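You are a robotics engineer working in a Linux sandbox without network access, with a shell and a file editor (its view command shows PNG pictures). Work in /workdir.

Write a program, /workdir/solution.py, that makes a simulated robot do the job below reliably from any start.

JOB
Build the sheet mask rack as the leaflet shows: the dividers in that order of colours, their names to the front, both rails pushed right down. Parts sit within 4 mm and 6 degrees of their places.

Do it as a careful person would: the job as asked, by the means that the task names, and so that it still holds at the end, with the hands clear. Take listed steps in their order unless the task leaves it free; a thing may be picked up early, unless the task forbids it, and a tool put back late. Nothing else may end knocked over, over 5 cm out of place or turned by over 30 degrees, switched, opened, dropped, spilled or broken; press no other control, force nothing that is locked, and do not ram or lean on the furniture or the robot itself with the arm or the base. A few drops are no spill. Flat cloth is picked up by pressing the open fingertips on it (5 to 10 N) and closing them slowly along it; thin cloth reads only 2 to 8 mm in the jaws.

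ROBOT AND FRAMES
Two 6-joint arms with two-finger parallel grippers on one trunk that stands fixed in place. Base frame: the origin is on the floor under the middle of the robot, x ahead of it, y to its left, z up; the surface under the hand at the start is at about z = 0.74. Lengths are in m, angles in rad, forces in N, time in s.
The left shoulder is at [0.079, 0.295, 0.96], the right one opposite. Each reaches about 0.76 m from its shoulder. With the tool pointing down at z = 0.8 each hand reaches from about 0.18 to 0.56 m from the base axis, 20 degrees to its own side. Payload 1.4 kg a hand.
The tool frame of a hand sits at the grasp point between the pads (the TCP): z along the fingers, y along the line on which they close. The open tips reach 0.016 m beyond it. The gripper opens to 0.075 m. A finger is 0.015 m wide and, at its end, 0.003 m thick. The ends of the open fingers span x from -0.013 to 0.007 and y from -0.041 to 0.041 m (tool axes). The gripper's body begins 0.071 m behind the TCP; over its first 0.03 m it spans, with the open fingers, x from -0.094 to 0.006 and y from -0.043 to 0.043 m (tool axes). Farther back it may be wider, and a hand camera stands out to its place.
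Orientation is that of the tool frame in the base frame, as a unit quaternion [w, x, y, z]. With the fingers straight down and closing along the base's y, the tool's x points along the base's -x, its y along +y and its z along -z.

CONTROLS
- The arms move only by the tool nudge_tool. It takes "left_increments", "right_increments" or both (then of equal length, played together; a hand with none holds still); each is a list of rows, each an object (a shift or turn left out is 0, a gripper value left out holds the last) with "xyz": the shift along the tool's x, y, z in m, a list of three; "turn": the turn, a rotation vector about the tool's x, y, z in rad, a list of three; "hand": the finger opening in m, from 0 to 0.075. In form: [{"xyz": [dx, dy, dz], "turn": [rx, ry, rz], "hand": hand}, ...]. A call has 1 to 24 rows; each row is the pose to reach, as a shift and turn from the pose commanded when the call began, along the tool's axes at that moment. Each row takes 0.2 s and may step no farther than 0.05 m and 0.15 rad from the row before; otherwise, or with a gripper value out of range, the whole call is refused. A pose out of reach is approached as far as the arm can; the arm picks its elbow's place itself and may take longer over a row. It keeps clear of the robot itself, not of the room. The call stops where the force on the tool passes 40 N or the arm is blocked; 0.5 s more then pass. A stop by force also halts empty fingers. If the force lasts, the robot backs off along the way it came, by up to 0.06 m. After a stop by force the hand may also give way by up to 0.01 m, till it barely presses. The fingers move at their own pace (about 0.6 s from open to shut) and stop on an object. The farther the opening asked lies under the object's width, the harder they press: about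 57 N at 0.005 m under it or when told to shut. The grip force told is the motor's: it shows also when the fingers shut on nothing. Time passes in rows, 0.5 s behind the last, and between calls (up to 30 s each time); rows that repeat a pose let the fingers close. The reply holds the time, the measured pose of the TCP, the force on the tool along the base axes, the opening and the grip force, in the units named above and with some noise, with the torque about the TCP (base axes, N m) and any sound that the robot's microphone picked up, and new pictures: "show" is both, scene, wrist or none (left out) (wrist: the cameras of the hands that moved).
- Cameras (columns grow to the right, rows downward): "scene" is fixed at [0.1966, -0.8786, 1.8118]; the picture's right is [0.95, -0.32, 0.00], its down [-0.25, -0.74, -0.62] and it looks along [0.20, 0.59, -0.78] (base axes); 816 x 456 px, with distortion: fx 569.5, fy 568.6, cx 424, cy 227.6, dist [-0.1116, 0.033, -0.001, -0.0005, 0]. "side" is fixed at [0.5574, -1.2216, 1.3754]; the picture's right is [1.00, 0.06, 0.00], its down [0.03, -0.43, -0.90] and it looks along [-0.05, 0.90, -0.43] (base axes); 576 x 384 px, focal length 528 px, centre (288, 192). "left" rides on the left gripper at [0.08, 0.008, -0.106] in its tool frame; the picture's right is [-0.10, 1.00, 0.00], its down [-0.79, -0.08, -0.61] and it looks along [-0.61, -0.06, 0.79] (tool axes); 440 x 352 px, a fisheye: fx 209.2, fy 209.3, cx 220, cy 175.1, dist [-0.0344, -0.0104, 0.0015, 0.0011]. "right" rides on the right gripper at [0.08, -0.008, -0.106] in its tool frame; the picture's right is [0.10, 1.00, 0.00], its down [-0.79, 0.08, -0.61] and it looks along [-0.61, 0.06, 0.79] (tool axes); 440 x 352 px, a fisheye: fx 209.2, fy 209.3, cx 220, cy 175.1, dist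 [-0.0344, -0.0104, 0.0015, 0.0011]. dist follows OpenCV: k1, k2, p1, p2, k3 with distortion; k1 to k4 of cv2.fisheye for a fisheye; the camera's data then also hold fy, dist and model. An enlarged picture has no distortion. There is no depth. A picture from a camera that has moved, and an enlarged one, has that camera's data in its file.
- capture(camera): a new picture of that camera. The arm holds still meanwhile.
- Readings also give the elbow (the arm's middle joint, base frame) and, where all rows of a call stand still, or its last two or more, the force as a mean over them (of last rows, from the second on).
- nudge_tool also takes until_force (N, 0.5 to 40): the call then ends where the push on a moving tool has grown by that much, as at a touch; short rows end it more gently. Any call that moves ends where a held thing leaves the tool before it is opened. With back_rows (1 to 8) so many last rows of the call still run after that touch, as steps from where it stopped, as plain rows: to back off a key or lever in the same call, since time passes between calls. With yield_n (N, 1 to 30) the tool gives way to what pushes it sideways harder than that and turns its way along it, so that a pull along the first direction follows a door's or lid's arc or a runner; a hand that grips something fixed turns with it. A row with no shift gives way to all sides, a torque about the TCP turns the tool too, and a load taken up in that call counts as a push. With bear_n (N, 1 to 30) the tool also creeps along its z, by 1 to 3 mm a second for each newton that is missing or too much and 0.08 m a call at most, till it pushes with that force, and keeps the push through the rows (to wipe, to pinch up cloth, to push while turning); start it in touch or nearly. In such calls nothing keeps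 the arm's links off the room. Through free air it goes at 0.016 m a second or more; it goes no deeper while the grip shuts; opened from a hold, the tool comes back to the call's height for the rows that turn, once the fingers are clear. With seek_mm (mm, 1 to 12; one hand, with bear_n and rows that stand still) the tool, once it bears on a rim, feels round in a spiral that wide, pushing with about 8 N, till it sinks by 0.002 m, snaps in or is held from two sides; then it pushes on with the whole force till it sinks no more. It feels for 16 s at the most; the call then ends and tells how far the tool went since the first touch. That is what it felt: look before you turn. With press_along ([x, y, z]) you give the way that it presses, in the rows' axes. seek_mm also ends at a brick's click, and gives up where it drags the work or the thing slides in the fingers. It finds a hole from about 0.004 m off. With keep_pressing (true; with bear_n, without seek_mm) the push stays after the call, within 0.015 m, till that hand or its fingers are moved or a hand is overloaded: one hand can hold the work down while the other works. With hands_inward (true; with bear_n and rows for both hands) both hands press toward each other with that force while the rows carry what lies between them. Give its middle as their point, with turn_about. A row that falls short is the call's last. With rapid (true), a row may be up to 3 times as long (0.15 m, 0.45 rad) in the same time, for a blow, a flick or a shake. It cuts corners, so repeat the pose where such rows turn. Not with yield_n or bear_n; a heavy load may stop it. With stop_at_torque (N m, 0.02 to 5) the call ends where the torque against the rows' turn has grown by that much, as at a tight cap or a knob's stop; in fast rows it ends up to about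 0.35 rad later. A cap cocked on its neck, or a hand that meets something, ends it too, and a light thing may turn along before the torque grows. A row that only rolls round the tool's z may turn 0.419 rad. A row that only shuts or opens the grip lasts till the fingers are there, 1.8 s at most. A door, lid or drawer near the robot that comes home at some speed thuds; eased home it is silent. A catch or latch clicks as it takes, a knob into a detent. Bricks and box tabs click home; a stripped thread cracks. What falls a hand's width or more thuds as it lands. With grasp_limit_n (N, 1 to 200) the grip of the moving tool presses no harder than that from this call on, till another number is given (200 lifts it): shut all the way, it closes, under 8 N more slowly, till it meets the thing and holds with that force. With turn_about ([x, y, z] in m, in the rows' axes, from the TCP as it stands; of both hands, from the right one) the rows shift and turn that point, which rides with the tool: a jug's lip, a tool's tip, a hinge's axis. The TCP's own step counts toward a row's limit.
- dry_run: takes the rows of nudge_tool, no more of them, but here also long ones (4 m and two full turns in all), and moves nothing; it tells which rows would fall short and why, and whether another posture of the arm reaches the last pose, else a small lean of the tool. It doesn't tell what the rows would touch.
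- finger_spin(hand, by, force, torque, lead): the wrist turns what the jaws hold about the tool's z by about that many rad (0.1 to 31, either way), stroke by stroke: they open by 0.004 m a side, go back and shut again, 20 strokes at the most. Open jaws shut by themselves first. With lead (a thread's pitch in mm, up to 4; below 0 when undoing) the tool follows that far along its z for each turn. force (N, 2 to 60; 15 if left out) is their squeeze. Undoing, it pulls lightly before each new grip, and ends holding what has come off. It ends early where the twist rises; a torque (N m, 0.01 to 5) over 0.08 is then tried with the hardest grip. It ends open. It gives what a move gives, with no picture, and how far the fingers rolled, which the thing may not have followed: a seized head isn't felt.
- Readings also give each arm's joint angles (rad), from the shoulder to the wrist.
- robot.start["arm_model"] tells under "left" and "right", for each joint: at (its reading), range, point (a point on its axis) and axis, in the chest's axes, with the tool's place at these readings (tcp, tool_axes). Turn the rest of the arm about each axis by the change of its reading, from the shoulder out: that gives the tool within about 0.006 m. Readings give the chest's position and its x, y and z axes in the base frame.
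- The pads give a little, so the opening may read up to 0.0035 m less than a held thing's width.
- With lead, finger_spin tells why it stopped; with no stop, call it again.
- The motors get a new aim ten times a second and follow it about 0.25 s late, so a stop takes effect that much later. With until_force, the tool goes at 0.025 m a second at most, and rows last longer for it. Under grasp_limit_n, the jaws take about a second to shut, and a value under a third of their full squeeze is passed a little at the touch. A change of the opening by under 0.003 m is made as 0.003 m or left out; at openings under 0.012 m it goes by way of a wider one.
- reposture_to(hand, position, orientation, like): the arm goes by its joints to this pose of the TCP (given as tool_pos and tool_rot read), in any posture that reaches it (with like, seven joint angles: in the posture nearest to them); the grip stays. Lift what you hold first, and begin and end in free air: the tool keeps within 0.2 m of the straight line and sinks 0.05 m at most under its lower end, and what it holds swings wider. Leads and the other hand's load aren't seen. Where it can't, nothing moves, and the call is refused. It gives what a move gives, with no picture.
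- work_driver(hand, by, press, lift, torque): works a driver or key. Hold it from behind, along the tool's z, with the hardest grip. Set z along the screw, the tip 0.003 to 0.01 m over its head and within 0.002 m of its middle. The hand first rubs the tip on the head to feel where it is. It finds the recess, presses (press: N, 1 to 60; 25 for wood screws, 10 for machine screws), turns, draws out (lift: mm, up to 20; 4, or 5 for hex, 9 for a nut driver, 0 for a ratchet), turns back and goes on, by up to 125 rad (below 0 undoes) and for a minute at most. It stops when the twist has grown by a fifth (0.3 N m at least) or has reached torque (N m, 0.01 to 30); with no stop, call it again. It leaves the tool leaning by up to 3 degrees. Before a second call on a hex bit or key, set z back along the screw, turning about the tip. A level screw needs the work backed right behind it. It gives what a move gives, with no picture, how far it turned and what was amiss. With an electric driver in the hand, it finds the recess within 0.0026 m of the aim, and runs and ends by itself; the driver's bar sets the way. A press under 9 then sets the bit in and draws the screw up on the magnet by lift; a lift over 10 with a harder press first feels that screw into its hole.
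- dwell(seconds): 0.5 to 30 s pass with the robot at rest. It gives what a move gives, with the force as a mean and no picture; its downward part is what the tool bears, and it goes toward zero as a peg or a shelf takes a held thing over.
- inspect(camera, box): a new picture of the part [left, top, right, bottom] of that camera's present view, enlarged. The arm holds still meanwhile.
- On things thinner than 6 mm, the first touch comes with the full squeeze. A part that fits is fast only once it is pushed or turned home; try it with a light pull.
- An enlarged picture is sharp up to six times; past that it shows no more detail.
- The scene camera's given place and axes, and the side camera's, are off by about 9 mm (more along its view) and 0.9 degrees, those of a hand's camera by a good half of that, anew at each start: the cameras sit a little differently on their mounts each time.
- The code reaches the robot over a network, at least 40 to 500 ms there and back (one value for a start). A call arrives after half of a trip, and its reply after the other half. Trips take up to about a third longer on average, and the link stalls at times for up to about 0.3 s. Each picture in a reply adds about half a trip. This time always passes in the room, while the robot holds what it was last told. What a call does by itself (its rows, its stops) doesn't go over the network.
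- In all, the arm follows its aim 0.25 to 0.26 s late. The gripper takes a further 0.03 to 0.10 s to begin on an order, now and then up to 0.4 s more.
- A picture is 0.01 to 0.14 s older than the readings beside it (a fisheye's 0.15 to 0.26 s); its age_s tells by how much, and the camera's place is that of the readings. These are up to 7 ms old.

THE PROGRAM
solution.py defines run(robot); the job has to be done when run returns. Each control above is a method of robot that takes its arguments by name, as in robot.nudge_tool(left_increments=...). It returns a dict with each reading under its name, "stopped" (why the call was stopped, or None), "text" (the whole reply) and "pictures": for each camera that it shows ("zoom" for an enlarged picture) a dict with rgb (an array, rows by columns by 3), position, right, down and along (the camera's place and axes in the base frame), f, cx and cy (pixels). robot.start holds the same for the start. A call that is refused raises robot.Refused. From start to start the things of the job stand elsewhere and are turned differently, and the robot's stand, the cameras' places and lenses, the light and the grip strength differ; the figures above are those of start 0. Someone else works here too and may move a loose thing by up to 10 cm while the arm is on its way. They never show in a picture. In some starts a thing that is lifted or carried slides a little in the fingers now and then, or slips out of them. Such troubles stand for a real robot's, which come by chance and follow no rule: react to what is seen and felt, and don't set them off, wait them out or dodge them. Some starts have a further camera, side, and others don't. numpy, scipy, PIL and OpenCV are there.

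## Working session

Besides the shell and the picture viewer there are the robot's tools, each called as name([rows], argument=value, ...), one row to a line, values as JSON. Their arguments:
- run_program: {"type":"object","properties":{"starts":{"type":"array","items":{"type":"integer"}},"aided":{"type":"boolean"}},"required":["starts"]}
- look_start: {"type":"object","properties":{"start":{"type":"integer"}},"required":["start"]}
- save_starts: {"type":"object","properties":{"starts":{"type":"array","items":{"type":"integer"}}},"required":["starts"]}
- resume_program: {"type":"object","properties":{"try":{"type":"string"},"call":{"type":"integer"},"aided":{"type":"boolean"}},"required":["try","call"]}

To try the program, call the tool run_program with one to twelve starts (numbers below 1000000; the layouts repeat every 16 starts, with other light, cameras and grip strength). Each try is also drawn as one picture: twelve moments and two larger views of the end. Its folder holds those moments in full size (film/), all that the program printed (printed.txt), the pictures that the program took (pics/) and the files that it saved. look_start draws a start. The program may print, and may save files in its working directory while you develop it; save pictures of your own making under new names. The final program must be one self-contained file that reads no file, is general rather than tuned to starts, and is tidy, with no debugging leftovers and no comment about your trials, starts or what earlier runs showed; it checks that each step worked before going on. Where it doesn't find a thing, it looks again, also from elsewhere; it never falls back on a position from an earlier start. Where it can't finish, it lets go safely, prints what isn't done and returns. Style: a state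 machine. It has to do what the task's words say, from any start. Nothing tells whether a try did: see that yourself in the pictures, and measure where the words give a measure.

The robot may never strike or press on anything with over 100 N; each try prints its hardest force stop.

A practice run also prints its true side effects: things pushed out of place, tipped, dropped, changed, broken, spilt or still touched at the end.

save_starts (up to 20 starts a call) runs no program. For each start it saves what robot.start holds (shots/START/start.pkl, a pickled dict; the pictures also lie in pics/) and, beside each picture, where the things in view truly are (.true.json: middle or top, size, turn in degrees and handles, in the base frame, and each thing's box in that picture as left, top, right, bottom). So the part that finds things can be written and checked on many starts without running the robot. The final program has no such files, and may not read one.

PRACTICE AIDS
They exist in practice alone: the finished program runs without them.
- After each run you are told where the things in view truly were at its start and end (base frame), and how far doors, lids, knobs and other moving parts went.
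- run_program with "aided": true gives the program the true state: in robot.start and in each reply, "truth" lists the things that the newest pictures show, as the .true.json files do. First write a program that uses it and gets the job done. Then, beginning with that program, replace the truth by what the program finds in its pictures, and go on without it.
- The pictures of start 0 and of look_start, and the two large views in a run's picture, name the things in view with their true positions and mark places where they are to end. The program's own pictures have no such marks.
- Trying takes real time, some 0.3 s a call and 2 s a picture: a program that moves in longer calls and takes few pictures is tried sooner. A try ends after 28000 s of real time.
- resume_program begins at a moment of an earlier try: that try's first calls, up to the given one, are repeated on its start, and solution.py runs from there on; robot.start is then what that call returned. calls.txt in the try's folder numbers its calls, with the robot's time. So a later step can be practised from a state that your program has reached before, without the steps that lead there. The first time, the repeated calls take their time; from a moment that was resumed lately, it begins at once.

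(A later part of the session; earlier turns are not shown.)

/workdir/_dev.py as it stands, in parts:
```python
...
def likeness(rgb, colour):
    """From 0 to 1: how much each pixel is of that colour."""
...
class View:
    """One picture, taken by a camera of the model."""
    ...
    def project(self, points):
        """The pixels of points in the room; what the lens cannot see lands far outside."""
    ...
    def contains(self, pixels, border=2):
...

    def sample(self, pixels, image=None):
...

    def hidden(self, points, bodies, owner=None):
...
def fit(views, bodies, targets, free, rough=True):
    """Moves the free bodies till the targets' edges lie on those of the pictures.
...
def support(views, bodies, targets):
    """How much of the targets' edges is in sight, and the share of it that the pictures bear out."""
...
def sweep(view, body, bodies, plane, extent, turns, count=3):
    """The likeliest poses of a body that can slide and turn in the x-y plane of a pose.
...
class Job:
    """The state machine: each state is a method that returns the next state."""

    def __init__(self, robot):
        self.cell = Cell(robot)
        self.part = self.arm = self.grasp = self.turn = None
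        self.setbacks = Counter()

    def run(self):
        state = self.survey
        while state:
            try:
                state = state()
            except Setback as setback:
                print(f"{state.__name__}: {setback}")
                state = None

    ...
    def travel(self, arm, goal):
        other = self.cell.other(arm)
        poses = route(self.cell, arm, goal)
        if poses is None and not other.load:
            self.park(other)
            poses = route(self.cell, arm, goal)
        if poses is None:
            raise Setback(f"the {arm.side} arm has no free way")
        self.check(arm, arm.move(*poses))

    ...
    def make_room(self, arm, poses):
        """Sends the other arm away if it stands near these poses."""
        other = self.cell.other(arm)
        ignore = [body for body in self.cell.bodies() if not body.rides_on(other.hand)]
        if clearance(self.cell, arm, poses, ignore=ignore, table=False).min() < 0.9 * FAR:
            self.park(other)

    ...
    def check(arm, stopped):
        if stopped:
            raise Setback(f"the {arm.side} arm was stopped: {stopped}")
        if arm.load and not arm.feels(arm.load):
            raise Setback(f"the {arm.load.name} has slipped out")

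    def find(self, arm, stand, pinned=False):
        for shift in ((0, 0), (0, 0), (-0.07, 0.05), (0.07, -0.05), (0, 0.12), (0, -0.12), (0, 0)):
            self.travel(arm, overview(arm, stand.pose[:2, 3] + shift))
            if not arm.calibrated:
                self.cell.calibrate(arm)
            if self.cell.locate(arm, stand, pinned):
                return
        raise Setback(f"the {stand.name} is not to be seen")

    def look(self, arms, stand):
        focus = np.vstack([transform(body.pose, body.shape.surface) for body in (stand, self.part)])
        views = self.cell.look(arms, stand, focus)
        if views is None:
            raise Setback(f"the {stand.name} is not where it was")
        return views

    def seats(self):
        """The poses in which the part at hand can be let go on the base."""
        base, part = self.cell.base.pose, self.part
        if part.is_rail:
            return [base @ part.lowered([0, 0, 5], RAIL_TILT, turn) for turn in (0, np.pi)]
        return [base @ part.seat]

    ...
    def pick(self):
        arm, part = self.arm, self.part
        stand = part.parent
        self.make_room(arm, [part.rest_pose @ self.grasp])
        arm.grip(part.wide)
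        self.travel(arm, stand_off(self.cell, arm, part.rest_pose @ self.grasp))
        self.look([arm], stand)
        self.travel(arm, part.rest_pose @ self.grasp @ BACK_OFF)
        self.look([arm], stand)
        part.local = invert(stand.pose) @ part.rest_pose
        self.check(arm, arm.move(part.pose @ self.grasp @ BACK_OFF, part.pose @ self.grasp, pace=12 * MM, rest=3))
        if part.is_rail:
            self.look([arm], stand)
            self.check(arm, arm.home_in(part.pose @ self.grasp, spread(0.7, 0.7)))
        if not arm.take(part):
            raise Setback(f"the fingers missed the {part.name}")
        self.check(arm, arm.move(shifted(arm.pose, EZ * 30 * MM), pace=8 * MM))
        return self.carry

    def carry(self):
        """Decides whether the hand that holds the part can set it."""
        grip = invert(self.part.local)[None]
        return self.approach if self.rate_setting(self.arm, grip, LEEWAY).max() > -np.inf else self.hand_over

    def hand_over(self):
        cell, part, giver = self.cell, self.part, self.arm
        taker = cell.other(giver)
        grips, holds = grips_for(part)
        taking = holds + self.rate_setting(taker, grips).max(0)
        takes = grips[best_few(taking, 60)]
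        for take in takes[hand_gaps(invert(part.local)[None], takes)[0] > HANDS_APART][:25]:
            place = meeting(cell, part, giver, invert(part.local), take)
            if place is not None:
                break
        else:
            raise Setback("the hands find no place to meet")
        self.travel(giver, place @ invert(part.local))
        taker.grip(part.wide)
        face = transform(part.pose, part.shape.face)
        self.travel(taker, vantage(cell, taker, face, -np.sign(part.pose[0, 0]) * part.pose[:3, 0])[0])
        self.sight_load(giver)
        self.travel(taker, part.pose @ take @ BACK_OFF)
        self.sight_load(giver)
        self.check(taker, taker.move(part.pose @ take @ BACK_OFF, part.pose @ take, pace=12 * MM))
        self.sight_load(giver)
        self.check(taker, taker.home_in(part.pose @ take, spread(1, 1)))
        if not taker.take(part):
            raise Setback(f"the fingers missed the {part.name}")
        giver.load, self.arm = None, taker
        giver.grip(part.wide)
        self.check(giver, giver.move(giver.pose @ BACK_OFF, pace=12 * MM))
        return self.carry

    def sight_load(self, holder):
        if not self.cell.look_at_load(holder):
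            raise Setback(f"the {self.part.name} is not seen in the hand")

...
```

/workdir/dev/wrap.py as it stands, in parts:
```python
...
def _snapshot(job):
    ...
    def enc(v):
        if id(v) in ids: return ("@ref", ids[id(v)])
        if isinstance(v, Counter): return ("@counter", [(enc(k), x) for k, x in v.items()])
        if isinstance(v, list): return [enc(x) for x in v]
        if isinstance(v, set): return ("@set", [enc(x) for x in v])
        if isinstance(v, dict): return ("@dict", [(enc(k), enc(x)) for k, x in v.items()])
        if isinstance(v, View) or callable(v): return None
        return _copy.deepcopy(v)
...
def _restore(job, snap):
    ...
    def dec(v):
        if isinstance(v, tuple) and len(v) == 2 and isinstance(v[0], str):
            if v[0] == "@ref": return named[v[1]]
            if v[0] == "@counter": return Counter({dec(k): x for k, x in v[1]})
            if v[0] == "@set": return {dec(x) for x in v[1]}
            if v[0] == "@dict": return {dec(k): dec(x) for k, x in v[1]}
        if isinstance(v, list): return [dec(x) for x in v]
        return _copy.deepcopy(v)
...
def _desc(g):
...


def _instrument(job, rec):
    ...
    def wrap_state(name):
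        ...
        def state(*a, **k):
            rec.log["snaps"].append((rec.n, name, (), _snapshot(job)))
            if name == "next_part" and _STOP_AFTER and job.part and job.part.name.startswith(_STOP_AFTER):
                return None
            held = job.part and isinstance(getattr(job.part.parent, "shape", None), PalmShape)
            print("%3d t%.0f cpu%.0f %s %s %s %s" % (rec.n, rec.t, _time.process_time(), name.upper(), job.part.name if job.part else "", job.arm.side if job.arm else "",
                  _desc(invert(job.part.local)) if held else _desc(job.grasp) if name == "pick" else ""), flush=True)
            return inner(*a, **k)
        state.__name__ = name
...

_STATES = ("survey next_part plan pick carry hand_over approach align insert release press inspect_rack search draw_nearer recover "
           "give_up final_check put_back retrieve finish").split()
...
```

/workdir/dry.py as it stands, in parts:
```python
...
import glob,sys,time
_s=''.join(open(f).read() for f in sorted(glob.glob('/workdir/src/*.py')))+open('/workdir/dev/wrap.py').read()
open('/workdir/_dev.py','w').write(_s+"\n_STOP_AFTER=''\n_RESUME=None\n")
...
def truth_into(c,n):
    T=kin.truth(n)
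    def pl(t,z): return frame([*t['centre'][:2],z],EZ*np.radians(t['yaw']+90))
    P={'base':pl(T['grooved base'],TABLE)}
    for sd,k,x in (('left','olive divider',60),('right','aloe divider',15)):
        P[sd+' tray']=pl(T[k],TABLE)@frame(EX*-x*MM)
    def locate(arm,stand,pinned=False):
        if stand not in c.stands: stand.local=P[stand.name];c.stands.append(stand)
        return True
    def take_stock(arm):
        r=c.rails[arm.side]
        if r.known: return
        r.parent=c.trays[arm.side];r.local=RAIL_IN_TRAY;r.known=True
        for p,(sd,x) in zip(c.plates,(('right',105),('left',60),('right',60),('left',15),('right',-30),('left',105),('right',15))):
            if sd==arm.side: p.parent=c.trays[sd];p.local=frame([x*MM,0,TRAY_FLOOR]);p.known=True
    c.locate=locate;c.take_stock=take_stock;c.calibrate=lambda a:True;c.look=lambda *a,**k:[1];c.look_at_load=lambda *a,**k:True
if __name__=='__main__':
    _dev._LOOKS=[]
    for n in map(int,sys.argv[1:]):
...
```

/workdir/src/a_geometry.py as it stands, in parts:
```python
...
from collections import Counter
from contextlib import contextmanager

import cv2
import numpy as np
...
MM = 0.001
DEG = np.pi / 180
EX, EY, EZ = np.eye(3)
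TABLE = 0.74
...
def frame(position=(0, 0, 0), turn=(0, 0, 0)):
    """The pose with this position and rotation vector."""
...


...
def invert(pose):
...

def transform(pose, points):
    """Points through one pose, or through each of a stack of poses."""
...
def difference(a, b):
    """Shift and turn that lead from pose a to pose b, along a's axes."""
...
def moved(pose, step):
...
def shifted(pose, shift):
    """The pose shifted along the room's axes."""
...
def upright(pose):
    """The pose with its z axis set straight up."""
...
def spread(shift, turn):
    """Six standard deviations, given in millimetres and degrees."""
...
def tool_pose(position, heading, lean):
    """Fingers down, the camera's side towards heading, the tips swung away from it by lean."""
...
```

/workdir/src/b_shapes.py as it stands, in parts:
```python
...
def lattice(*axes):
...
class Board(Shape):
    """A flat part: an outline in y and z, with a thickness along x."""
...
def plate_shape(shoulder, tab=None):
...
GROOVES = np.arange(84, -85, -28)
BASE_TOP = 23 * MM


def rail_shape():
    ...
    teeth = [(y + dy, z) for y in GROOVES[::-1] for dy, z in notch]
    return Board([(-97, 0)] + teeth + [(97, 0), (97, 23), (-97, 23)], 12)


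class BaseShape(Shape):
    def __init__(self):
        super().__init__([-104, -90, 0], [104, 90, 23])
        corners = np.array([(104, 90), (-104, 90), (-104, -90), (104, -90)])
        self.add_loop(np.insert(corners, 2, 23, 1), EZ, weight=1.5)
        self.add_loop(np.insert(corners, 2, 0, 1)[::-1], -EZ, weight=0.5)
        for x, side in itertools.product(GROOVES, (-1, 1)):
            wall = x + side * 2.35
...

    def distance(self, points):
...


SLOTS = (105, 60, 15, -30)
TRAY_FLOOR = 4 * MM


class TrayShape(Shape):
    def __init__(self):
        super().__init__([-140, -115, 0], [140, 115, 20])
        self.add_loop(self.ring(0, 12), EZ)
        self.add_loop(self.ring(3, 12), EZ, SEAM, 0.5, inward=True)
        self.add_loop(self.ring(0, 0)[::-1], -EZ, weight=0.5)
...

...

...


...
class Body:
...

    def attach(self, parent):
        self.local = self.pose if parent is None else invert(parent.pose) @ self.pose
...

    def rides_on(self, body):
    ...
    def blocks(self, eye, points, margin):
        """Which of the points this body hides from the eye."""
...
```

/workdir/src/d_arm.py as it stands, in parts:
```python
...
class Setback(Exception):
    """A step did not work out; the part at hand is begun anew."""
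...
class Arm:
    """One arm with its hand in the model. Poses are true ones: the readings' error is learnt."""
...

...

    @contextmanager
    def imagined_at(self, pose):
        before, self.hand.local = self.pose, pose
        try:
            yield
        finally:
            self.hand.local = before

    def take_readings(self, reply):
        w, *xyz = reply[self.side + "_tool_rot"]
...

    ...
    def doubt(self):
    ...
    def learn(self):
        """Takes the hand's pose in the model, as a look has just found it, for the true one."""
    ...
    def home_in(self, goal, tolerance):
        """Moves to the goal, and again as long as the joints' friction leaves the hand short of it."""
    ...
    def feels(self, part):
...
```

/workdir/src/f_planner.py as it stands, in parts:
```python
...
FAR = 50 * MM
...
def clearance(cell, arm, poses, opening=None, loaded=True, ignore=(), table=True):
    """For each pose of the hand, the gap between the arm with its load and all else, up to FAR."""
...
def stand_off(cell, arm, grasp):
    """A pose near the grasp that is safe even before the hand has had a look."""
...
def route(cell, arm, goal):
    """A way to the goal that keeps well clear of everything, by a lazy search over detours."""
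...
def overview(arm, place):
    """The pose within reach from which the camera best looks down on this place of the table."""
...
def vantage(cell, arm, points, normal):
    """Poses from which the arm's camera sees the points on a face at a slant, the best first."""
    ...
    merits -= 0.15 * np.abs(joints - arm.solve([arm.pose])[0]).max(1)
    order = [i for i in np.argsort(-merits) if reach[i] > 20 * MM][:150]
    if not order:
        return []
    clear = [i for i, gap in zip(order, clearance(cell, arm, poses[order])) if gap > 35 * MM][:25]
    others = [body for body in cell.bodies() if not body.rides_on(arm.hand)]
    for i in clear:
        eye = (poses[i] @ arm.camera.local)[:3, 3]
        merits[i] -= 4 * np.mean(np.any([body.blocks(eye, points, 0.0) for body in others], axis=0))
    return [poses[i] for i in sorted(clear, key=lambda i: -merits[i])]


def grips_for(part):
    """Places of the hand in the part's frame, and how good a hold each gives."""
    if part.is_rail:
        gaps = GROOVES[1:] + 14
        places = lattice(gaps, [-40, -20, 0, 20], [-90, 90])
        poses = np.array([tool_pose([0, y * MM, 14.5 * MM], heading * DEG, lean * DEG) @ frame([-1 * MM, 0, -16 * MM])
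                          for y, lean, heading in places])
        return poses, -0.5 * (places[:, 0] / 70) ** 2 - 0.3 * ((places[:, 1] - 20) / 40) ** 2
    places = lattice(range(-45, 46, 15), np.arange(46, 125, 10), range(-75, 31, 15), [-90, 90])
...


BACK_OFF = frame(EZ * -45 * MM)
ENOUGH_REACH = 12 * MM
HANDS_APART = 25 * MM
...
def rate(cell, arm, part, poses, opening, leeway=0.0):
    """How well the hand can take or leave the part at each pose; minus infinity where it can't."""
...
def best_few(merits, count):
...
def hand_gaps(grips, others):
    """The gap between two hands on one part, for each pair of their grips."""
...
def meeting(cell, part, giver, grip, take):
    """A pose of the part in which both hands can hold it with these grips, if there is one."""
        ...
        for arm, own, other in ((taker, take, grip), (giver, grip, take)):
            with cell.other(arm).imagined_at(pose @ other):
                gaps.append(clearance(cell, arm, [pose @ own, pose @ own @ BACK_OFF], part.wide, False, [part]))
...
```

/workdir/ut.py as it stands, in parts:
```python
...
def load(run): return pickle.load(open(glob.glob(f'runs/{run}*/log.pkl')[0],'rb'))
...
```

```bash
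cd /workdir && python3 - <<'E'
def sub(f,a,b):
    s=open(f).read(); assert s.count(a)==1,(f,a,s.count(a)); open(f,'w').write(s.replace(a,b))
# shapes
sub('src/b_shapes.py','''    return Board([(-97, 0)] + teeth + [(97, 0), (97, 23), (-97, 23)], 12)''','''    return Board([(-97, 4.5), (-94, 0)] + teeth + [(94, 0), (97, 4.5), (97, 23), (-97, 23)], 12)''')
sub('src/b_shapes.py','''class BaseShape(Shape):
    def __init__(self):''','''class BaseShape(Shape):
    # Where plates stand, the height of its outline, and where a fingertip pulls and pushes it.
    SLOTS, FLOOR, TOP = GROOVES * MM, 7 * MM, 23 * MM
    HOOKS = np.array([(-84, 0, 16), (-110, 0, 12)]) * MM

    def __init__(self):''')
sub('src/b_shapes.py','BASE_TOP = 23 * MM\n','')
sub('src/b_shapes.py','''SLOTS = (105, 60, 15, -30)
TRAY_FLOOR = 4 * MM


class TrayShape(Shape):
''','''class TrayShape(Shape):
    SLOTS, FLOOR, TOP = np.array([105, 60, 15, -30]) * MM, 4 * MM, 12 * MM
    HOOKS = np.array([(-129, 0, 5.5), (-147, 0, 4)]) * MM

''')
sub('src/a_geometry.py','from contextlib import contextmanager\n','from contextlib import contextmanager\nfrom functools import cache\n')
sub('src/b_shapes.py','''    def attach(self, parent):''','''    @contextmanager
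    def imagined_at(self, local):
        before, self.local = self.local, local
        try:
            yield
        finally:
            self.local = before

    def attach(self, parent):''')
sub('src/d_arm.py','''    @contextmanager
    def imagined_at(self, pose):
        before, self.hand.local = self.pose, pose
        try:
            yield
        finally:
            self.hand.local = before

''','')
sub('src/f_planner.py','with cell.other(arm).imagined_at(pose @ other):','with cell.other(arm).hand.imagined_at(pose @ other):')
sub('src/f_planner.py','''    order = [i for i in np.argsort(-merits) if reach[i] > 20 * MM][:150]
    if not order:
        return []
    clear = [i for i, gap in zip(order, clearance(cell, arm, poses[order])) if gap > 35 * MM][:25]
    others = [body for body in cell.bodies() if not body.rides_on(arm.hand)]
    for i in clear:
        eye = (poses[i] @ arm.camera.local)[:3, 3]
        merits[i] -= 4 * np.mean(np.any([body.blocks(eye, points, 0.0) for body in others], axis=0))
    return [poses[i] for i in sorted(clear, key=lambda i: -merits[i])]''','''    order = best_few(np.where(reach > 20 * MM, merits, -np.inf), 400)
    if not len(order):
        return []
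    merits[order] -= 6 * np.maximum(1 - clearance(cell, arm, poses[order]) / (40 * MM), 0)
    order = order[best_few(merits[order], 30)]
    others = [body for body in cell.bodies() if not body.rides_on(arm.hand)]
    for i in order:
        eye = (poses[i] @ arm.camera.local)[:3, 3]
        merits[i] -= 4 * np.mean(np.any([body.blocks(eye, points, 0.0) for body in others], axis=0))
    order = order[clearance(cell, arm, poses[order]) > 15 * MM]
    return list(poses[order[np.argsort(-merits[order])]])''')
sub('src/f_planner.py','''def grips_for(part):''','''def fingertip_poses(places):
    """Poses of the hand with its tips at each (x, y, z), for a heading and a lean in degrees."""
    return np.array([tool_pose(place[:3] * MM, *place[3:] * DEG) @ frame([-1 * MM, 0, -16 * MM]) for place in places])


@cache
def grips_for(part):''')
sub('src/f_planner.py','''        gaps = GROOVES[1:] + 14
        places = lattice(gaps, [-40, -20, 0, 20], [-90, 90])
        poses = np.array([tool_pose([0, y * MM, 14.5 * MM], heading * DEG, lean * DEG) @ frame([-1 * MM, 0, -16 * MM])
                          for y, lean, heading in places])
        return poses, -0.5 * (places[:, 0] / 70) ** 2 - 0.3 * ((places[:, 1] - 20) / 40) ** 2''','''        places = lattice([0], GROOVES[1:] + 14, [14.5], [-90, 90], [-40, -20, 0, 20])
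        return fingertip_poses(places), -0.5 * (places[:, 1] / 70) ** 2 - 0.3 * ((places[:, 4] - 20) / 40) ** 2''')
E
cat > src/e_cell.py <<'E'


# ---------------------------------------------------------------------------- the table's model

# The leaflet's plates from the back to the front: colour, shoulder height and place of the tab.
PLATES = (("white", 135, None), ("olive", 97, -34.5), ("cucumber", 97, 0), ("blueberry", 97, 34.5),
          ("pomegranate", 85, -34.5), ("honey", 85, 0), ("aloe", 85, 34.5))
NOTCH_FLOOR = 62 * MM
RAIL_TEETH = 11 * MM
RAIL_IN_TRAY = frame([-92 * MM, 0, TrayShape.FLOOR])


class Stand(Body):
    """The base or a tray; drawn is how far the robot has pulled it towards itself."""

    def __init__(self, name, shape, colour, first_look):
        super().__init__(name, shape, colour, local=frame([0.42, first_look, TABLE]))
        self.drawn = 0.0


class Part(Body):
    """A plate or a rail, with its seat on the base."""

    def __init__(self, name, shape, colour, seat):
        super().__init__(name, shape, colour)
        self.seat = seat
        self.is_rail = colour == "wood"
        self.known = self.placed = False
        # Finger openings to come at it and to leave it, and where it waits above its seat.
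        self.wide, self.narrow = 2 * shape.high[0] + np.array([22, 3 if self.is_rail else 5]) * MM
        self.waiting = np.array([0, np.sign(seat[1, 3]) * 25, 45] if self.is_rail else [-25, 0, 50]) * MM

    @property
    def rest_pose(self):
        """Plates sway freely in their slots, so they count as upright."""
        return upright(self.pose) if isinstance(self.parent, Stand) else self.pose

    def lowered(self, shift, tilt, turn=0.0):
        """A rail's pose on the base: shifted to the back, outward and up, its top tilted outward."""
        outward = np.sign(self.seat[1, 3])
        pivot = frame(self.seat[:3, 3] + EZ * RAIL_TEETH)
        step = frame(np.multiply(shift, [MM, outward * MM, MM]), -EX * outward * tilt * DEG)
        return pivot @ step @ invert(pivot) @ self.seat @ frame(turn=EZ * turn)

    def reseat(self):
        """Puts it back within the play that its seat leaves it."""
        play = spread([1, 3.3, 0], 0) if self.is_rail else spread([0, 1, 0], [0, 3.5, 0])
        self.local = moved(self.seat, np.clip(difference(self.seat, self.local), -play, play))

    def slack(self):
        """How freely it may lie where it is."""
        if not isinstance(self.parent, Stand):
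            return spread([0.7, 2, 2], [1.5, 0.6, 0.6])
        if self.placed:
            return spread([0.5, 1, 0], [0, 1, 0]) if self.is_rail else spread([0.3, 1, 0.3], [0.3, 1.5, 0.3])
        return spread([2, 2, 0], [0, 0, 1]) if self.is_rail else spread([0.4, 1.5, 0], [0, 2, 0.4])


class Cell:
    """What is where, and the looking that keeps it so."""

    def __init__(self, robot):
        self.robot = robot
        self.arms = {side: Arm(robot, side) for side in ("right", "left")}
        self.base = Stand("base", BaseShape(), "wood", -0.13)
        self.trays = {side: Stand(side + " tray", TrayShape(), "grey", y) for side, y in (("right", -0.40), ("left", 0.16))}
        self.stands = []
        self.plates = [Part("back plate" if tab is None else colour + " divider", plate_shape(shoulder, tab), colour,
                            frame([x, 0, BaseShape.FLOOR])) for x, (colour, shoulder, tab) in zip(BaseShape.SLOTS, PLATES)]
        self.rails = {side: Part(side + " rail", rail_shape(), "wood",
                                 frame([0, y * MM, BaseShape.FLOOR + NOTCH_FLOOR - RAIL_TEETH], EZ * np.pi / 2))
                      for side, y in (("left", 66.5), ("right", -66.5))}
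        self.parts = self.plates + list(self.rails.values())

    def other(self, arm):
        return self.arms["left" if arm.side == "right" else "right"]

    def bodies(self):
        hands = [body for arm in self.arms.values() for body in (arm.hand, *arm.fingers)]
        return hands + self.stands + [part for part in self.parts if part.known]

    def riders(self, stand):
        return [part for part in self.parts if part.known and part.parent is stand]

    def view(self, arm, points=None):
        """A new picture from the arm's camera, enlarged round the points if there are any."""
        if points is None:
            return View(self.robot.capture(camera=arm.side)["pictures"][arm.side], arm.camera)
        pixels = np.clip(View(arm.lens, arm.camera).project(points), [85, 35], [355, 270])
        half = np.clip(np.ptp(pixels, axis=0).max() / 2 + 9, 36, 120)
        middle = np.clip((pixels.min(0) + pixels.max(0)) / 2, [80 + half, 30 + half], [360 - half, 300 - half])
        box = np.r_[middle - half, middle + half].round().astype(int).tolist()
        return View(self.robot.inspect(camera=arm.side, box=box)["pictures"]["zoom"], arm.camera)

    def calibrate(self, arm):
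        """Finds the camera's true place on the hand from the open fingers in its picture."""
        mount = arm.camera.local
        view = self.view(arm, transform(arm.pose, lattice([7], [-55, 55], [-30, 22]) * MM))
        trials = []
        for depth in (-5 * MM, 0, 5 * MM):
            arm.camera.local = mount @ frame(EZ * depth)
            for size in (4, 2):
                fit([view], [], arm.fingers, {arm.camera: spread(size, 0)})
            trials.append((support([view], [], arm.fingers)[1], arm.camera.local))
        share, best = max(trials, key=lambda trial: trial[0])
        arm.calibrated = share > 0.7
        arm.camera.local = best if arm.calibrated else mount
        return arm.calibrated

    def best_of(self, stand, poses, arm, view):
        """Fits the stand from each of the poses and keeps the best. Returns that fit's support."""
        hand, trials, targets = arm.pose, [], [stand] + self.riders(stand)
        for pose in poses:
            arm.hand.local, stand.local = hand, pose
            fit([view], self.bodies(), targets, {arm.hand: arm.doubt(), stand: spread([6, 6, 0], [0, 0, 2])})
            seen, share = support([view], self.bodies(), targets)
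            trials.append((share * min(seen / 40, 1), stand.local, arm.pose))
        share, stand.local, arm.hand.local = max(trials, key=lambda trial: trial[0])
        return share

    def locate(self, arm, stand, pinned=False):
        """Searches the table round the stand's last place for it. Pinned, it places the hand instead.

        A find counts only if the whole stand is in the picture; less is kept as a hint.
        """
        before, hand, shape = stand.local, arm.pose, stand.shape
        stand.local = frame(before[:3, 3])
        turns = np.arange(-45, 46, 3) * DEG
        poses = sweep(self.view(arm), stand, self.bodies(), shifted(stand.local, EZ * shape.TOP), (0.18, 0.16), turns)
        view = self.view(arm, transform(poses[0], shape.surface * [1.4, 1.15, 1]))
        poses += [poses[0] @ frame(EX * side * (shape.SLOTS[0] - shape.SLOTS[1])) for side in (-1, 1)]
        self.best_of(stand, poses + [before] * (stand in self.stands), arm, view)
        share = self.best_of(stand, [stand.local], arm, view)
        whole = view.contains(view.project(transform(stand.pose, shape.surface))).mean() > 0.93
        if pinned:
            drift = stand.local @ invert(before)
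        else:
            turn = Rotation.from_matrix(arm.pose[:3, :3] @ hand[:3, :3].T).as_rotvec()
            drift = frame(arm.pose[:3, 3] * [1, 1, 0], turn * EZ) @ frame(-hand[:3, 3] * [1, 1, 0])
        arm.hand.local, stand.local = invert(drift) @ arm.pose, invert(drift) @ stand.local
        if share < 0.75 or not whole:
            arm.hand.local = hand
            if share < 0.6:
                stand.local = before
            return False
        if stand not in self.stands:
            self.stands.append(stand)
        arm.learn()
        return True

    def take_stock(self, arm, stand):
        """Finds out which of the missing plates stand in which of the stand's free slots."""
        view = self.view(arm, transform(stand.pose, lattice([-110, 115], [-100, 100], [0, 110]) * MM))
        plates = [plate for plate in self.plates if not plate.known]
        slots = [x for x in stand.shape.SLOTS if all(abs(part.local[0, 3] - x) > 14 * MM for part in self.riders(stand))]
        scores, places = np.zeros((len(plates), len(slots))), {}
        for (i, plate), (j, x) in itertools.product(enumerate(plates), enumerate(slots)):
            plate.parent, plate.local = stand, frame([x, 0, stand.shape.FLOOR])
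            if self.colour_share([view], plate, 68 * MM) > 0.25:
                fit([view], self.bodies(), [plate], {plate: spread([1, 3, 1], [0, 2, 0.5])})
                scores[i, j] = self.colour_share([view], plate, 68 * MM) * support([view], self.bodies(), [plate])[1]
                places[i, j] = frame([x, plate.local[1, 3], stand.shape.FLOOR])
        found = [(plates[i], places[i, j]) for i, j in zip(*linear_sum_assignment(scores, maximize=True)) if scores[i, j] > 0.25]
        if stand is not self.base and not any(part.is_rail for part in self.riders(stand)):
            found += [(rail, RAIL_IN_TRAY) for rail in sorted(self.rails.values(), key=lambda rail: rail is not self.rails[arm.side])
                      if not rail.known][:1]
        for part, place in found:
            part.parent, part.local, part.known = stand, place, True
        fit([view], self.bodies(), self.riders(stand), {part: part.slack() for part in self.riders(stand)} | {arm.hand: spread(1, 0.3)})
        self.settle([arm], [view], stand)
        for part, _ in found:
            part.known = support([view], self.bodies(), [part])[1] > 0.55

    def colour_share(self, views, part, above=0.0):
        """How much of the part's face, above a height and where it is in sight, has its colour."""
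        values = [0.0]
        for view in views:
            side = np.sign(transform(invert(part.pose), view.camera.pose[:3, 3])[0]) * part.shape.high[0]
            points = transform(part.pose, part.shape.face[part.shape.face[:, 2] > above] + EX * side)
            pixels = view.project(points)
            pixels = pixels[view.contains(pixels) & ~view.hidden(points, self.bodies(), part)]
            if len(pixels):
                values += list(likeness(view.sample(pixels[None]), part.colour)[0])
        return float(np.mean(values))

    def settle(self, arms, views, stand):
        """The fine fit of hands, stand, its parts and what the hands hold, all at once."""
        parts = self.riders(stand) + [arm.load for arm in self.arms.values() if arm.load]
        free = {arm.hand: spread(2, 0.5) for arm in arms}
        free.update({part: part.slack() for part in parts})
        fit(views, self.bodies(), [stand] + parts, free, rough=False)

    def look(self, arms, stand, focus, unrest=1.0):
        """Brings the hands and the stand up to date. Returns the views, or None if they don't fit."""
        views = [self.view(arm, focus) for arm in arms]
        riders = self.riders(stand)
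        before = {body: body.local for body in [stand, *riders, *(arm.hand for arm in arms)]}
        for part in riders:
            if part.placed:
                part.reseat()
        for arm, view in zip(arms, views):
            free = {arm.hand: arm.doubt(), stand: unrest * spread([3, 3, 0], [0, 0, 1]) * (view is views[0])}
            fit([view], self.bodies(), [stand] + riders, free)
        for part in riders:
            fit(views, self.bodies(), [part], {part: part.slack() if part.is_rail else spread(0, [0, 2.5, 0])})
        for arm in self.arms.values():
            if arm.load:
                fit(views, self.bodies(), [arm.load], {arm.load: arm.load.slack() * [1, 3, 3, 2, 1, 1]})
        self.settle(arms, views, stand)
        if not all(self.borne_out(view, stand) for view in views):
            for body, local in before.items():
                body.local = local
            return None
        for arm in arms:
            arm.learn()
        return views

    def look_at_load(self, holder):
        """Finds what one hand holds with the other hand's camera."""
        part, watcher = holder.load, self.other(holder)
        view = self.view(watcher, transform(part.pose, part.shape.surface * 1.2))
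        free = {holder.hand: np.hypot(holder.doubt(), watcher.doubt()), part: part.slack()}
        fit([view], self.bodies(), [part], free)
        return support([view], self.bodies(), [part])[1] > 0.6

    def borne_out(self, view, stand):
        """Whether the picture shows the stand where the model has it, and not a groove's step away."""
        targets = [stand] + self.riders(stand)
        seen, share = support([view], self.bodies(), targets)
        for x in (-28, 28) if stand is self.base else ():
            with stand.imagined_at(stand.local @ frame(EX * x * MM)):
                share *= support([view], self.bodies(), targets)[1] < share + 0.03
        return seen > 40 and share > 0.65

    def gap_under(self, views, part):
        """How far a part stands above its seat at its higher end; infinite if it is not seen there."""
        part.parent, part.local, part.known = self.base, part.seat, True
        if part.is_rail:
            sway = np.mean([transform(plate.local, EZ * NOTCH_FLOOR)[0] - plate.seat[0, 3] for plate in self.plates])
            part.local = shifted(part.seat, EX * sway)
        fit(views, self.bodies(), [part], {part: spread([0.4, 0.6, 4], [2, 3, 0.3])})
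        if support(views, self.bodies(), [part])[1] < 0.6:
            return np.inf
        ends = lattice([0], [part.shape.low[1], part.shape.high[1]], [0])
        return transform(invert(part.seat) @ part.local, ends)[:, 2].max()
E
cat > src/g_job.py <<'E'


# ----------------------------------------------------------------------------------- the job

WIDE_OPEN = 75 * MM
LEEWAY = 3 * MM
RAIL_TILT = 8
SEATED = 2.5 * MM
PULLS = np.array([0, 12, 24, 35, 55, 75, 100]) * MM
MOST_OUT_OF_PLACE = 43 * MM
MOST_SETBACKS = 6


class Job:
    """The state machine: each state is a method that returns the next state."""

    def __init__(self, robot):
        self.robot, self.cell = robot, Cell(robot)
        self.part = self.arm = self.grasp = self.way = self.origin = None
        self.pulls, self.tries, self.setbacks = {}, 0, Counter()

    def run(self):
        state = self.survey
        while state:
            try:
                state = state()
            except (Setback, self.robot.Refused) as setback:
                print(f"{state.__name__}: {setback}")
                self.setbacks[self.part] += 1
                state = self.recover if self.setbacks[self.part] <= MOST_SETBACKS else self.give_up

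    # Moves and looks that several states share.

    def travel(self, arm, *goals):
        """Goes to the first of the goals to which there is a free way."""
        other = self.cell.other(arm)
        for attempt, goal in enumerate(goals[:3] * 2):
            if attempt == len(goals[:3]) and not other.load:
                self.park(other)
            poses = route(self.cell, arm, goal)
            if poses is not None:
                return self.move(arm, *poses)
        raise Setback(f"the {arm.side} arm has no free way")

    @staticmethod
    def check(arm, stopped=None):
        if arm.load and not arm.feels(arm.load):
            raise Setback(f"the {arm.load.name} has slipped out")
        if stopped:
            raise Setback(f"the {arm.side} arm was stopped: {stopped}")

    def move(self, arm, *poses, **options):
        self.check(arm, arm.move(*poses, **options))

    def park(self, arm):
        poses = route(self.cell, arm, tool_pose([0.31, arm.sign * 0.36, 0.98], np.pi, 0))
        if poses is not None:
            self.move(arm, *poses)

    def make_room(self, arm, poses):
        """Sends the other arm away if it stands near these poses."""
        other = self.cell.other(arm)
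        ignore = [body for body in self.cell.bodies() if not body.rides_on(other.hand)]
        if clearance(self.cell, arm, poses, ignore=ignore, table=False).min() < 0.9 * FAR:
            self.park(other)

    def find(self, arm, stand, pinned=False):
        for shift in ((0, 0), (0, 0), (-0.07, 0.05), (0.07, -0.05), (0, 0.12), (0, -0.12), (0, 0)):
            goal = overview(arm, stand.pose[:2, 3] + shift)
            self.make_room(arm, [goal])
            self.travel(arm, goal)
            if not arm.calibrated:
                self.cell.calibrate(arm)
            if self.cell.locate(arm, stand, pinned):
                return
        raise Setback(f"the {stand.name} is not to be seen")

    def look(self, arms, stand, unrest=1.0):
        focus = [stand] + [self.part] * (self.part is not None and self.part.parent in (stand, *(arm.hand for arm in arms)))
        focus = np.vstack([transform(body.pose, body.shape.surface) for body in focus])
        views = self.cell.look(arms, stand, focus, unrest) or self.cell.look(arms, stand, focus, 3 * unrest)
        if views is None:
            raise Setback(f"the {stand.name} is not where it was")
        return views

    def look_at_rack(self):
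        return self.look([self.cell.other(self.arm), self.arm], self.cell.base)

    def sight_load(self, holder):
        if not self.cell.look_at_load(holder):
            raise Setback(f"the {self.part.name} is not seen in the hand")

    def reach_for(self, arm, stand, goal, opening):
        """Takes the fingers to the pose that goal() gives, with looks at the stand on the way."""
        self.make_room(arm, [goal()])
        arm.grip(opening)
        self.travel(arm, stand_off(self.cell, arm, goal()))
        self.look([arm], stand)
        self.travel(arm, goal() @ BACK_OFF)
        self.look([arm], stand)
        self.move(arm, goal() @ BACK_OFF, goal() @ NEARLY, pace=12 * MM, rest=3)
        self.look([arm], stand)
        self.check(arm, arm.home_in(goal() @ NEARLY, spread(0.8, 0.8)))
        self.move(arm, goal(), pace=6 * MM, rest=3)

    def slide(self, stand, distance):
        """Hooks a finger into a stand's front and slides it that far to the back (or to the front)."""
        cell, opening = self.cell, 26 * MM
        tip = (stand.shape.HOOKS[int(distance > 0)] - EX * (opening / 2 + 1.7 * MM)) / MM
        hooks = fingertip_poses(lattice(*tip[:, None], [-90, 90], [-30, -15, 0, 15, 30]))
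        ends = frame(EX * (distance + np.sign(distance) * 20 * MM))
        merits = {arm: rate(cell, arm, stand, stand.pose @ hooks, opening) + rate(cell, arm, stand, stand.pose @ ends @ hooks, opening, 30 * MM)
                  - np.abs(hooks[:, 1, 2]) for arm in cell.arms.values()}
        arm = max(merits, key=lambda arm: merits[arm].max())
        if merits[arm].max() == -np.inf:
            raise Setback(f"neither hand can slide the {stand.name}")
        hook = hooks[merits[arm].argmax()]
        self.reach_for(arm, stand, lambda: stand.pose @ hook, opening)
        start, play = stand.pose, np.sign(distance) * (0.5 if stand is cell.base else 5) * MM
        lag = 0.0
        for _ in range(3):
            goal = start @ frame(EX * (distance + play)) @ hook
            self.move(arm, goal, pace=4 * MM)
            behind = transform(invert(start), goal[:3, 3])[0] - transform(invert(start), arm.pose[:3, 3])[0]
            lag += behind
            if abs(behind) < 3 * MM:
                break
        stand.local = start @ frame(EX * (distance - behind))
        self.move(arm, shifted(arm.pose, -lag * start[:3, 0]), pace=8 * MM)
        self.move(arm, stand.pose @ hook @ BACK_OFF, pace=10 * MM)
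        try:
            self.look([arm], stand, unrest=2)
        finally:
            stand.drawn += transform(invert(stand.pose), start[:3, 3])[0]

    def seats(self):
        """The poses in which the part at hand can be let go on the base."""
        base, part = self.cell.base.pose, self.part
        if part.is_rail:
            return [base @ part.lowered([0, 0, 5], RAIL_TILT, turn) for turn in (0, np.pi)]
        return [base @ part.seat]

    def rate_setting(self, arm, grips, leeway=0.0):
        part = self.part
        leeway += 2 * MM * part.is_rail
        return np.array([rate(self.cell, arm, part, seat @ grips, part.narrow, leeway) for seat in self.seats()])

    def way_in(self):
        """The poses of the part from just above its seat to home, and the point that leads.

        A plate dips one corner into the groove, slides it to the groove's end and then levels out.
        A rail, tilted to keep the fingers off the plates, combs them upright and slips into their notches.
        """
        base, part = self.cell.base.pose, self.part
        if part.is_rail:
            shifts = (0, 3, 22), (0, 3, 16), (2, 3, 15), (-2, 3, 14), (0, 2, 7), (0, -2, 6), (0, -0.5, 2)
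            return [base @ part.lowered(shift, RAIL_TILT, self.way * np.pi) for shift in shifts], np.eye(4)
        corner = frame(EY * self.way * part.shape.high[1])
        return [base @ part.seat @ corner @ frame([0, self.way * y * MM, z * MM], -EX * self.way * tilt * DEG) @ invert(corner)
                for y, z, tilt in ((-2.5, 19, 3), (-2.5, 9.5, 3), (2, 9, 3), (1, 6, 0.5), (0, -4, 0))], corner

    # The states.

    def survey(self):
        """Each free hand finds the base and its own tray, and what stands in them."""
        cell = self.cell
        for count, arm in enumerate(arm for arm in cell.arms.values() if not arm.load):
            arm.grip(WIDE_OPEN)
            self.find(arm, cell.base, pinned=count > 0)
            self.find(arm, cell.trays[arm.side])
            cell.take_stock(arm, cell.trays[arm.side])
            self.park(arm)
        return self.carry if self.arm and self.arm.load else self.next_part

    def next_part(self):
        waiting = [part for part in self.cell.parts if not part.placed]
        if not waiting:
            return self.final_check
        self.part = waiting[0]
        return self.plan if self.part.known else self.search

    def search(self):
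        """Looks for a missing part in the trays and on the base, from several sides."""
        cell = self.cell
        for rank in (0, 8, 20):
            for arm, stand in [*((arm, cell.trays[arm.side]) for arm in cell.arms.values()), (cell.arms["right"], cell.base)]:
                self.park(cell.other(arm))
                poses = vantage(cell, arm, transform(stand.pose, lattice(stand.shape.SLOTS, [-60, 60], [90]) * [1, MM, MM]), -stand.pose[:3, 0])
                if poses[rank:]:
                    self.travel(arm, *poses[rank:])
                    self.look([arm], stand)
                    cell.take_stock(arm, stand)
                if self.part.known:
                    return self.plan
        raise Setback(f"the {self.part.name} is not to be seen")

    def plan(self):
        """Chooses the hand and the grip for the pick, and what has to be drawn nearer first."""
        cell, part = self.cell, self.part
        stands, (grips, holds) = (part.parent, cell.base), grips_for(part)

        def nearer(stand, pull):
            return stand.imagined_at(stand.local @ frame(-EX * pull))

        @cache
        def picking(arm, pull):
            with nearer(part.parent, pull):
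                return holds + rate(cell, arm, part, part.rest_pose @ grips, part.wide)

        @cache
        def setting(arm, pull):
            with nearer(cell.base, pull):
                return holds + self.rate_setting(arm, grips).max(0)

        def trouble(pulls):
            return sum(20 * MM + pull + 0.1 * (stand.drawn + pull + 5 * MM > MOST_OUT_OF_PLACE)
                       for stand, pull in zip(stands, pulls) if pull)

        for pulls in sorted(itertools.product(PULLS, PULLS), key=trouble):
            choice = choose_grasp(cell, part, {arm: (picking(arm, pulls[0]), setting(arm, pulls[1])) for arm in cell.arms.values()})
            if choice:
                self.arm, self.grasp = choice
                self.pulls = {stand: pull + 5 * MM for stand, pull in zip(stands, pulls) if pull}
                return self.draw_nearer if self.pulls else self.pick
        raise Setback(f"neither hand can bring the {part.name} to its place")

    def draw_nearer(self):
        self.setbacks[self.part] += 0.5
        if self.setbacks[self.part] > MOST_SETBACKS:
            return self.give_up
        for stand, pull in self.pulls.items():
            self.slide(stand, -pull)
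        return self.plan

    def pick(self):
        arm, part = self.arm, self.part
        self.reach_for(arm, part.parent, lambda: part.rest_pose @ self.grasp, part.wide)
        self.origin = part.parent, invert(part.parent.pose) @ part.rest_pose
        part.local = self.origin[1]
        if not arm.take(part):
            part.known = False
            raise Setback(f"the fingers missed the {part.name}")
        self.move(arm, shifted(arm.pose, EZ * 30 * MM), pace=8 * MM)
        return self.carry

    def carry(self):
        """Decides whether the hand that holds the part can set it."""
        grip = invert(self.part.local)[None]
        return self.approach if self.rate_setting(self.arm, grip, LEEWAY).max() > -np.inf else self.hand_over

    def hand_over(self):
        cell, part, giver = self.cell, self.part, self.arm
        taker = cell.other(giver)
        grips, holds = grips_for(part)
        takes = grips[best_few(holds + self.rate_setting(taker, grips, LEEWAY / 2).max(0), 150)]
        for take in takes[hand_gaps(invert(part.local)[None], takes)[0] > HANDS_APART][:25] if len(takes) else ():
            place = meeting(cell, part, giver, invert(part.local), take)
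            if place is not None:
                break
        else:
            raise Setback("the hands find no place to meet")
        self.make_room(giver, [place @ invert(part.local)])
        self.travel(giver, place @ invert(part.local))
        taker.grip(part.wide)
        face = transform(part.pose, part.shape.face)
        self.travel(taker, *vantage(cell, taker, face, -np.sign(part.pose[0, 0]) * part.pose[:3, 0]))
        self.sight_load(giver)
        self.travel(taker, part.pose @ take @ BACK_OFF)
        self.sight_load(giver)
        self.move(taker, part.pose @ take @ BACK_OFF, part.pose @ take, pace=12 * MM)
        self.sight_load(giver)
        self.check(taker, taker.home_in(part.pose @ take, spread(1, 1)))
        if not taker.take(part):
            raise Setback(f"the fingers missed the {part.name}")
        giver.load, self.arm = None, taker
        giver.grip(part.wide)
        self.move(giver, giver.pose @ BACK_OFF, pace=12 * MM)
        return self.carry

    def approach(self):
        """Brings the part near its seat and the other hand's camera to where it sees both."""
        cell, part, arm = self.cell, self.part, self.arm
        watcher, grip = cell.other(arm), invert(part.local)
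        turn = int(self.rate_setting(arm, grip[None], LEEWAY).argmax())
        self.way = turn if part.is_rail else 1 if transform(grip, EZ * -30 * MM)[1] > 0 else -1
        goal = self.seats()[turn] @ grip
        near = shifted(goal, cell.base.pose[:3, :3] @ part.waiting)
        self.make_room(arm, [goal, near])
        self.travel(arm, near)
        side = cell.base.pose[:3, :3] @ [-1, np.sign(part.seat[1, 3]), 0]
        with arm.hand.imagined_at(shifted(goal, EZ * 18 * MM)):
            poses = vantage(cell, watcher, transform(part.pose, part.shape.face), side)
        self.travel(watcher, *poses)
        self.tries = 0
        return self.align

    def align(self):
        part, arm = self.part, self.arm
        for _ in range(6):
            if support(self.look_at_rack()[:1], self.cell.bodies(), [part])[1] < 0.55:
                raise Setback(f"the {part.name} is not seen in the hand")
            (hover, *_), lead = self.way_in()
            if (np.abs(difference(hover @ lead, part.pose @ lead)) < spread([0.8, 1.3, 2], [1, 1.2, 0.6])).all():
                break
            self.check(arm, arm.home_in(hover @ invert(part.local), spread(0.7, 0.5)))
        return self.insert

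    def insert(self):
        part, arm = self.part, self.arm
        arm.move(*(self.way_in()[0][1:] @ invert(part.local)), pace=2.5 * MM, until_force=10)
        self.check(arm)
        self.look_at_rack()
        ends = transform(part.pose, lattice([0], [part.shape.low[1], part.shape.high[1]], [0]))
        if ends[:, 2].max() - self.seats()[0][2, 3] < (2 if part.is_rail else 5) * MM:
            return self.release
        self.move(arm, shifted(arm.pose, EZ * 8 * MM), self.way_in()[0][0] @ invert(part.local), pace=4 * MM)
        self.tries += 1
        if self.tries > 3:
            raise Setback(f"the {part.name} does not go in")
        return self.align

    def release(self):
        part, arm = self.part, self.arm
        part.attach(self.cell.base)
        arm.load, self.tries = None, 0
        arm.grip(part.narrow)
        self.move(arm, arm.pose @ BACK_OFF, pace=10 * MM)
        return self.press if part.is_rail else self.verify

    def press(self):
        """Pushes a rail right down with the closed fingertips."""
        cell, part, arm = self.cell, self.part, self.arm
        grips, holds = grips_for(part)
        spots = part.lowered([0, 1, 9], 5) @ grips
        spot = spots[np.argmax(holds + rate(cell, arm, part, cell.base.pose @ spots, 0, 2 * LEEWAY))]
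        arm.grip(0)
        self.travel(arm, cell.base.pose @ spot @ BACK_OFF)
        self.move(arm, cell.base.pose @ spot @ NEARLY, pace=12 * MM, rest=3)
        self.look_at_rack()
        goal = cell.base.pose @ spot
        self.check(arm, arm.home_in(shifted(goal, EZ * 10 * MM), spread(1, 1)))
        arm.move(shifted(goal, -EZ * (8 + 10 * self.tries) * MM), pace=2.5 * MM, until_force=10 + 10 * self.tries)
        self.move(arm, shifted(goal, EZ * 12 * MM), goal @ BACK_OFF, pace=10 * MM)
        return self.verify

    def verify(self):
        """Checks that the part has gone home. One that has not is pressed harder or set anew."""
        part = self.part
        self.arm.grip(part.wide)
        gap = self.cell.gap_under(self.look_at_rack(), part)
        part.placed, part.known = gap < SEATED, gap < np.inf
        self.tries += 1
        if part.placed:
            return self.next_part
        if part.is_rail and gap < 10 * MM and self.tries < 3:
            return self.press
        raise Setback(f"the {part.name} has not gone home")

    def recover(self):
        """Draws both hands back and surveys the table anew."""
        for arm in self.cell.arms.values():
            if arm.load and not arm.feels(arm.load):
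                arm.load.known, arm.load = False, None
            if not arm.load and self.part:
                arm.grip(max(arm.width, self.part.wide))
            if clearance(self.cell, arm, [arm.pose])[0] < 25 * MM:
                arm.move(shifted(arm.pose, EZ * 35 * MM) if arm.load else arm.pose @ BACK_OFF, pace=8 * MM)
        for arm in self.cell.arms.values():
            self.park(arm)
        return self.survey

    def final_check(self):
        """Puts back what was drawn far, then looks the rack over from both sides."""
        cell = self.cell
        self.part = None
        for stand in cell.stands:
            if stand.drawn > MOST_OUT_OF_PLACE:
                self.slide(stand, stand.drawn - MOST_OUT_OF_PLACE / 2)
        for arm in cell.arms.values():
            self.park(arm)
        return None

    def give_up(self):
        print("Not done:", ", ".join(part.name for part in self.cell.parts if not part.placed))
        return None


def run(robot):
    Job(robot).run()
E
cat >> src/f_planner.py <<'E'


def choose_grasp(cell, part, merits):
    """The best hand and grip for a pick, given how each hand rates each grip to pick and to set.

    The same hand sets the part if it can; otherwise the other one has to take it over.
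    """
    grips = grips_for(part)[0]
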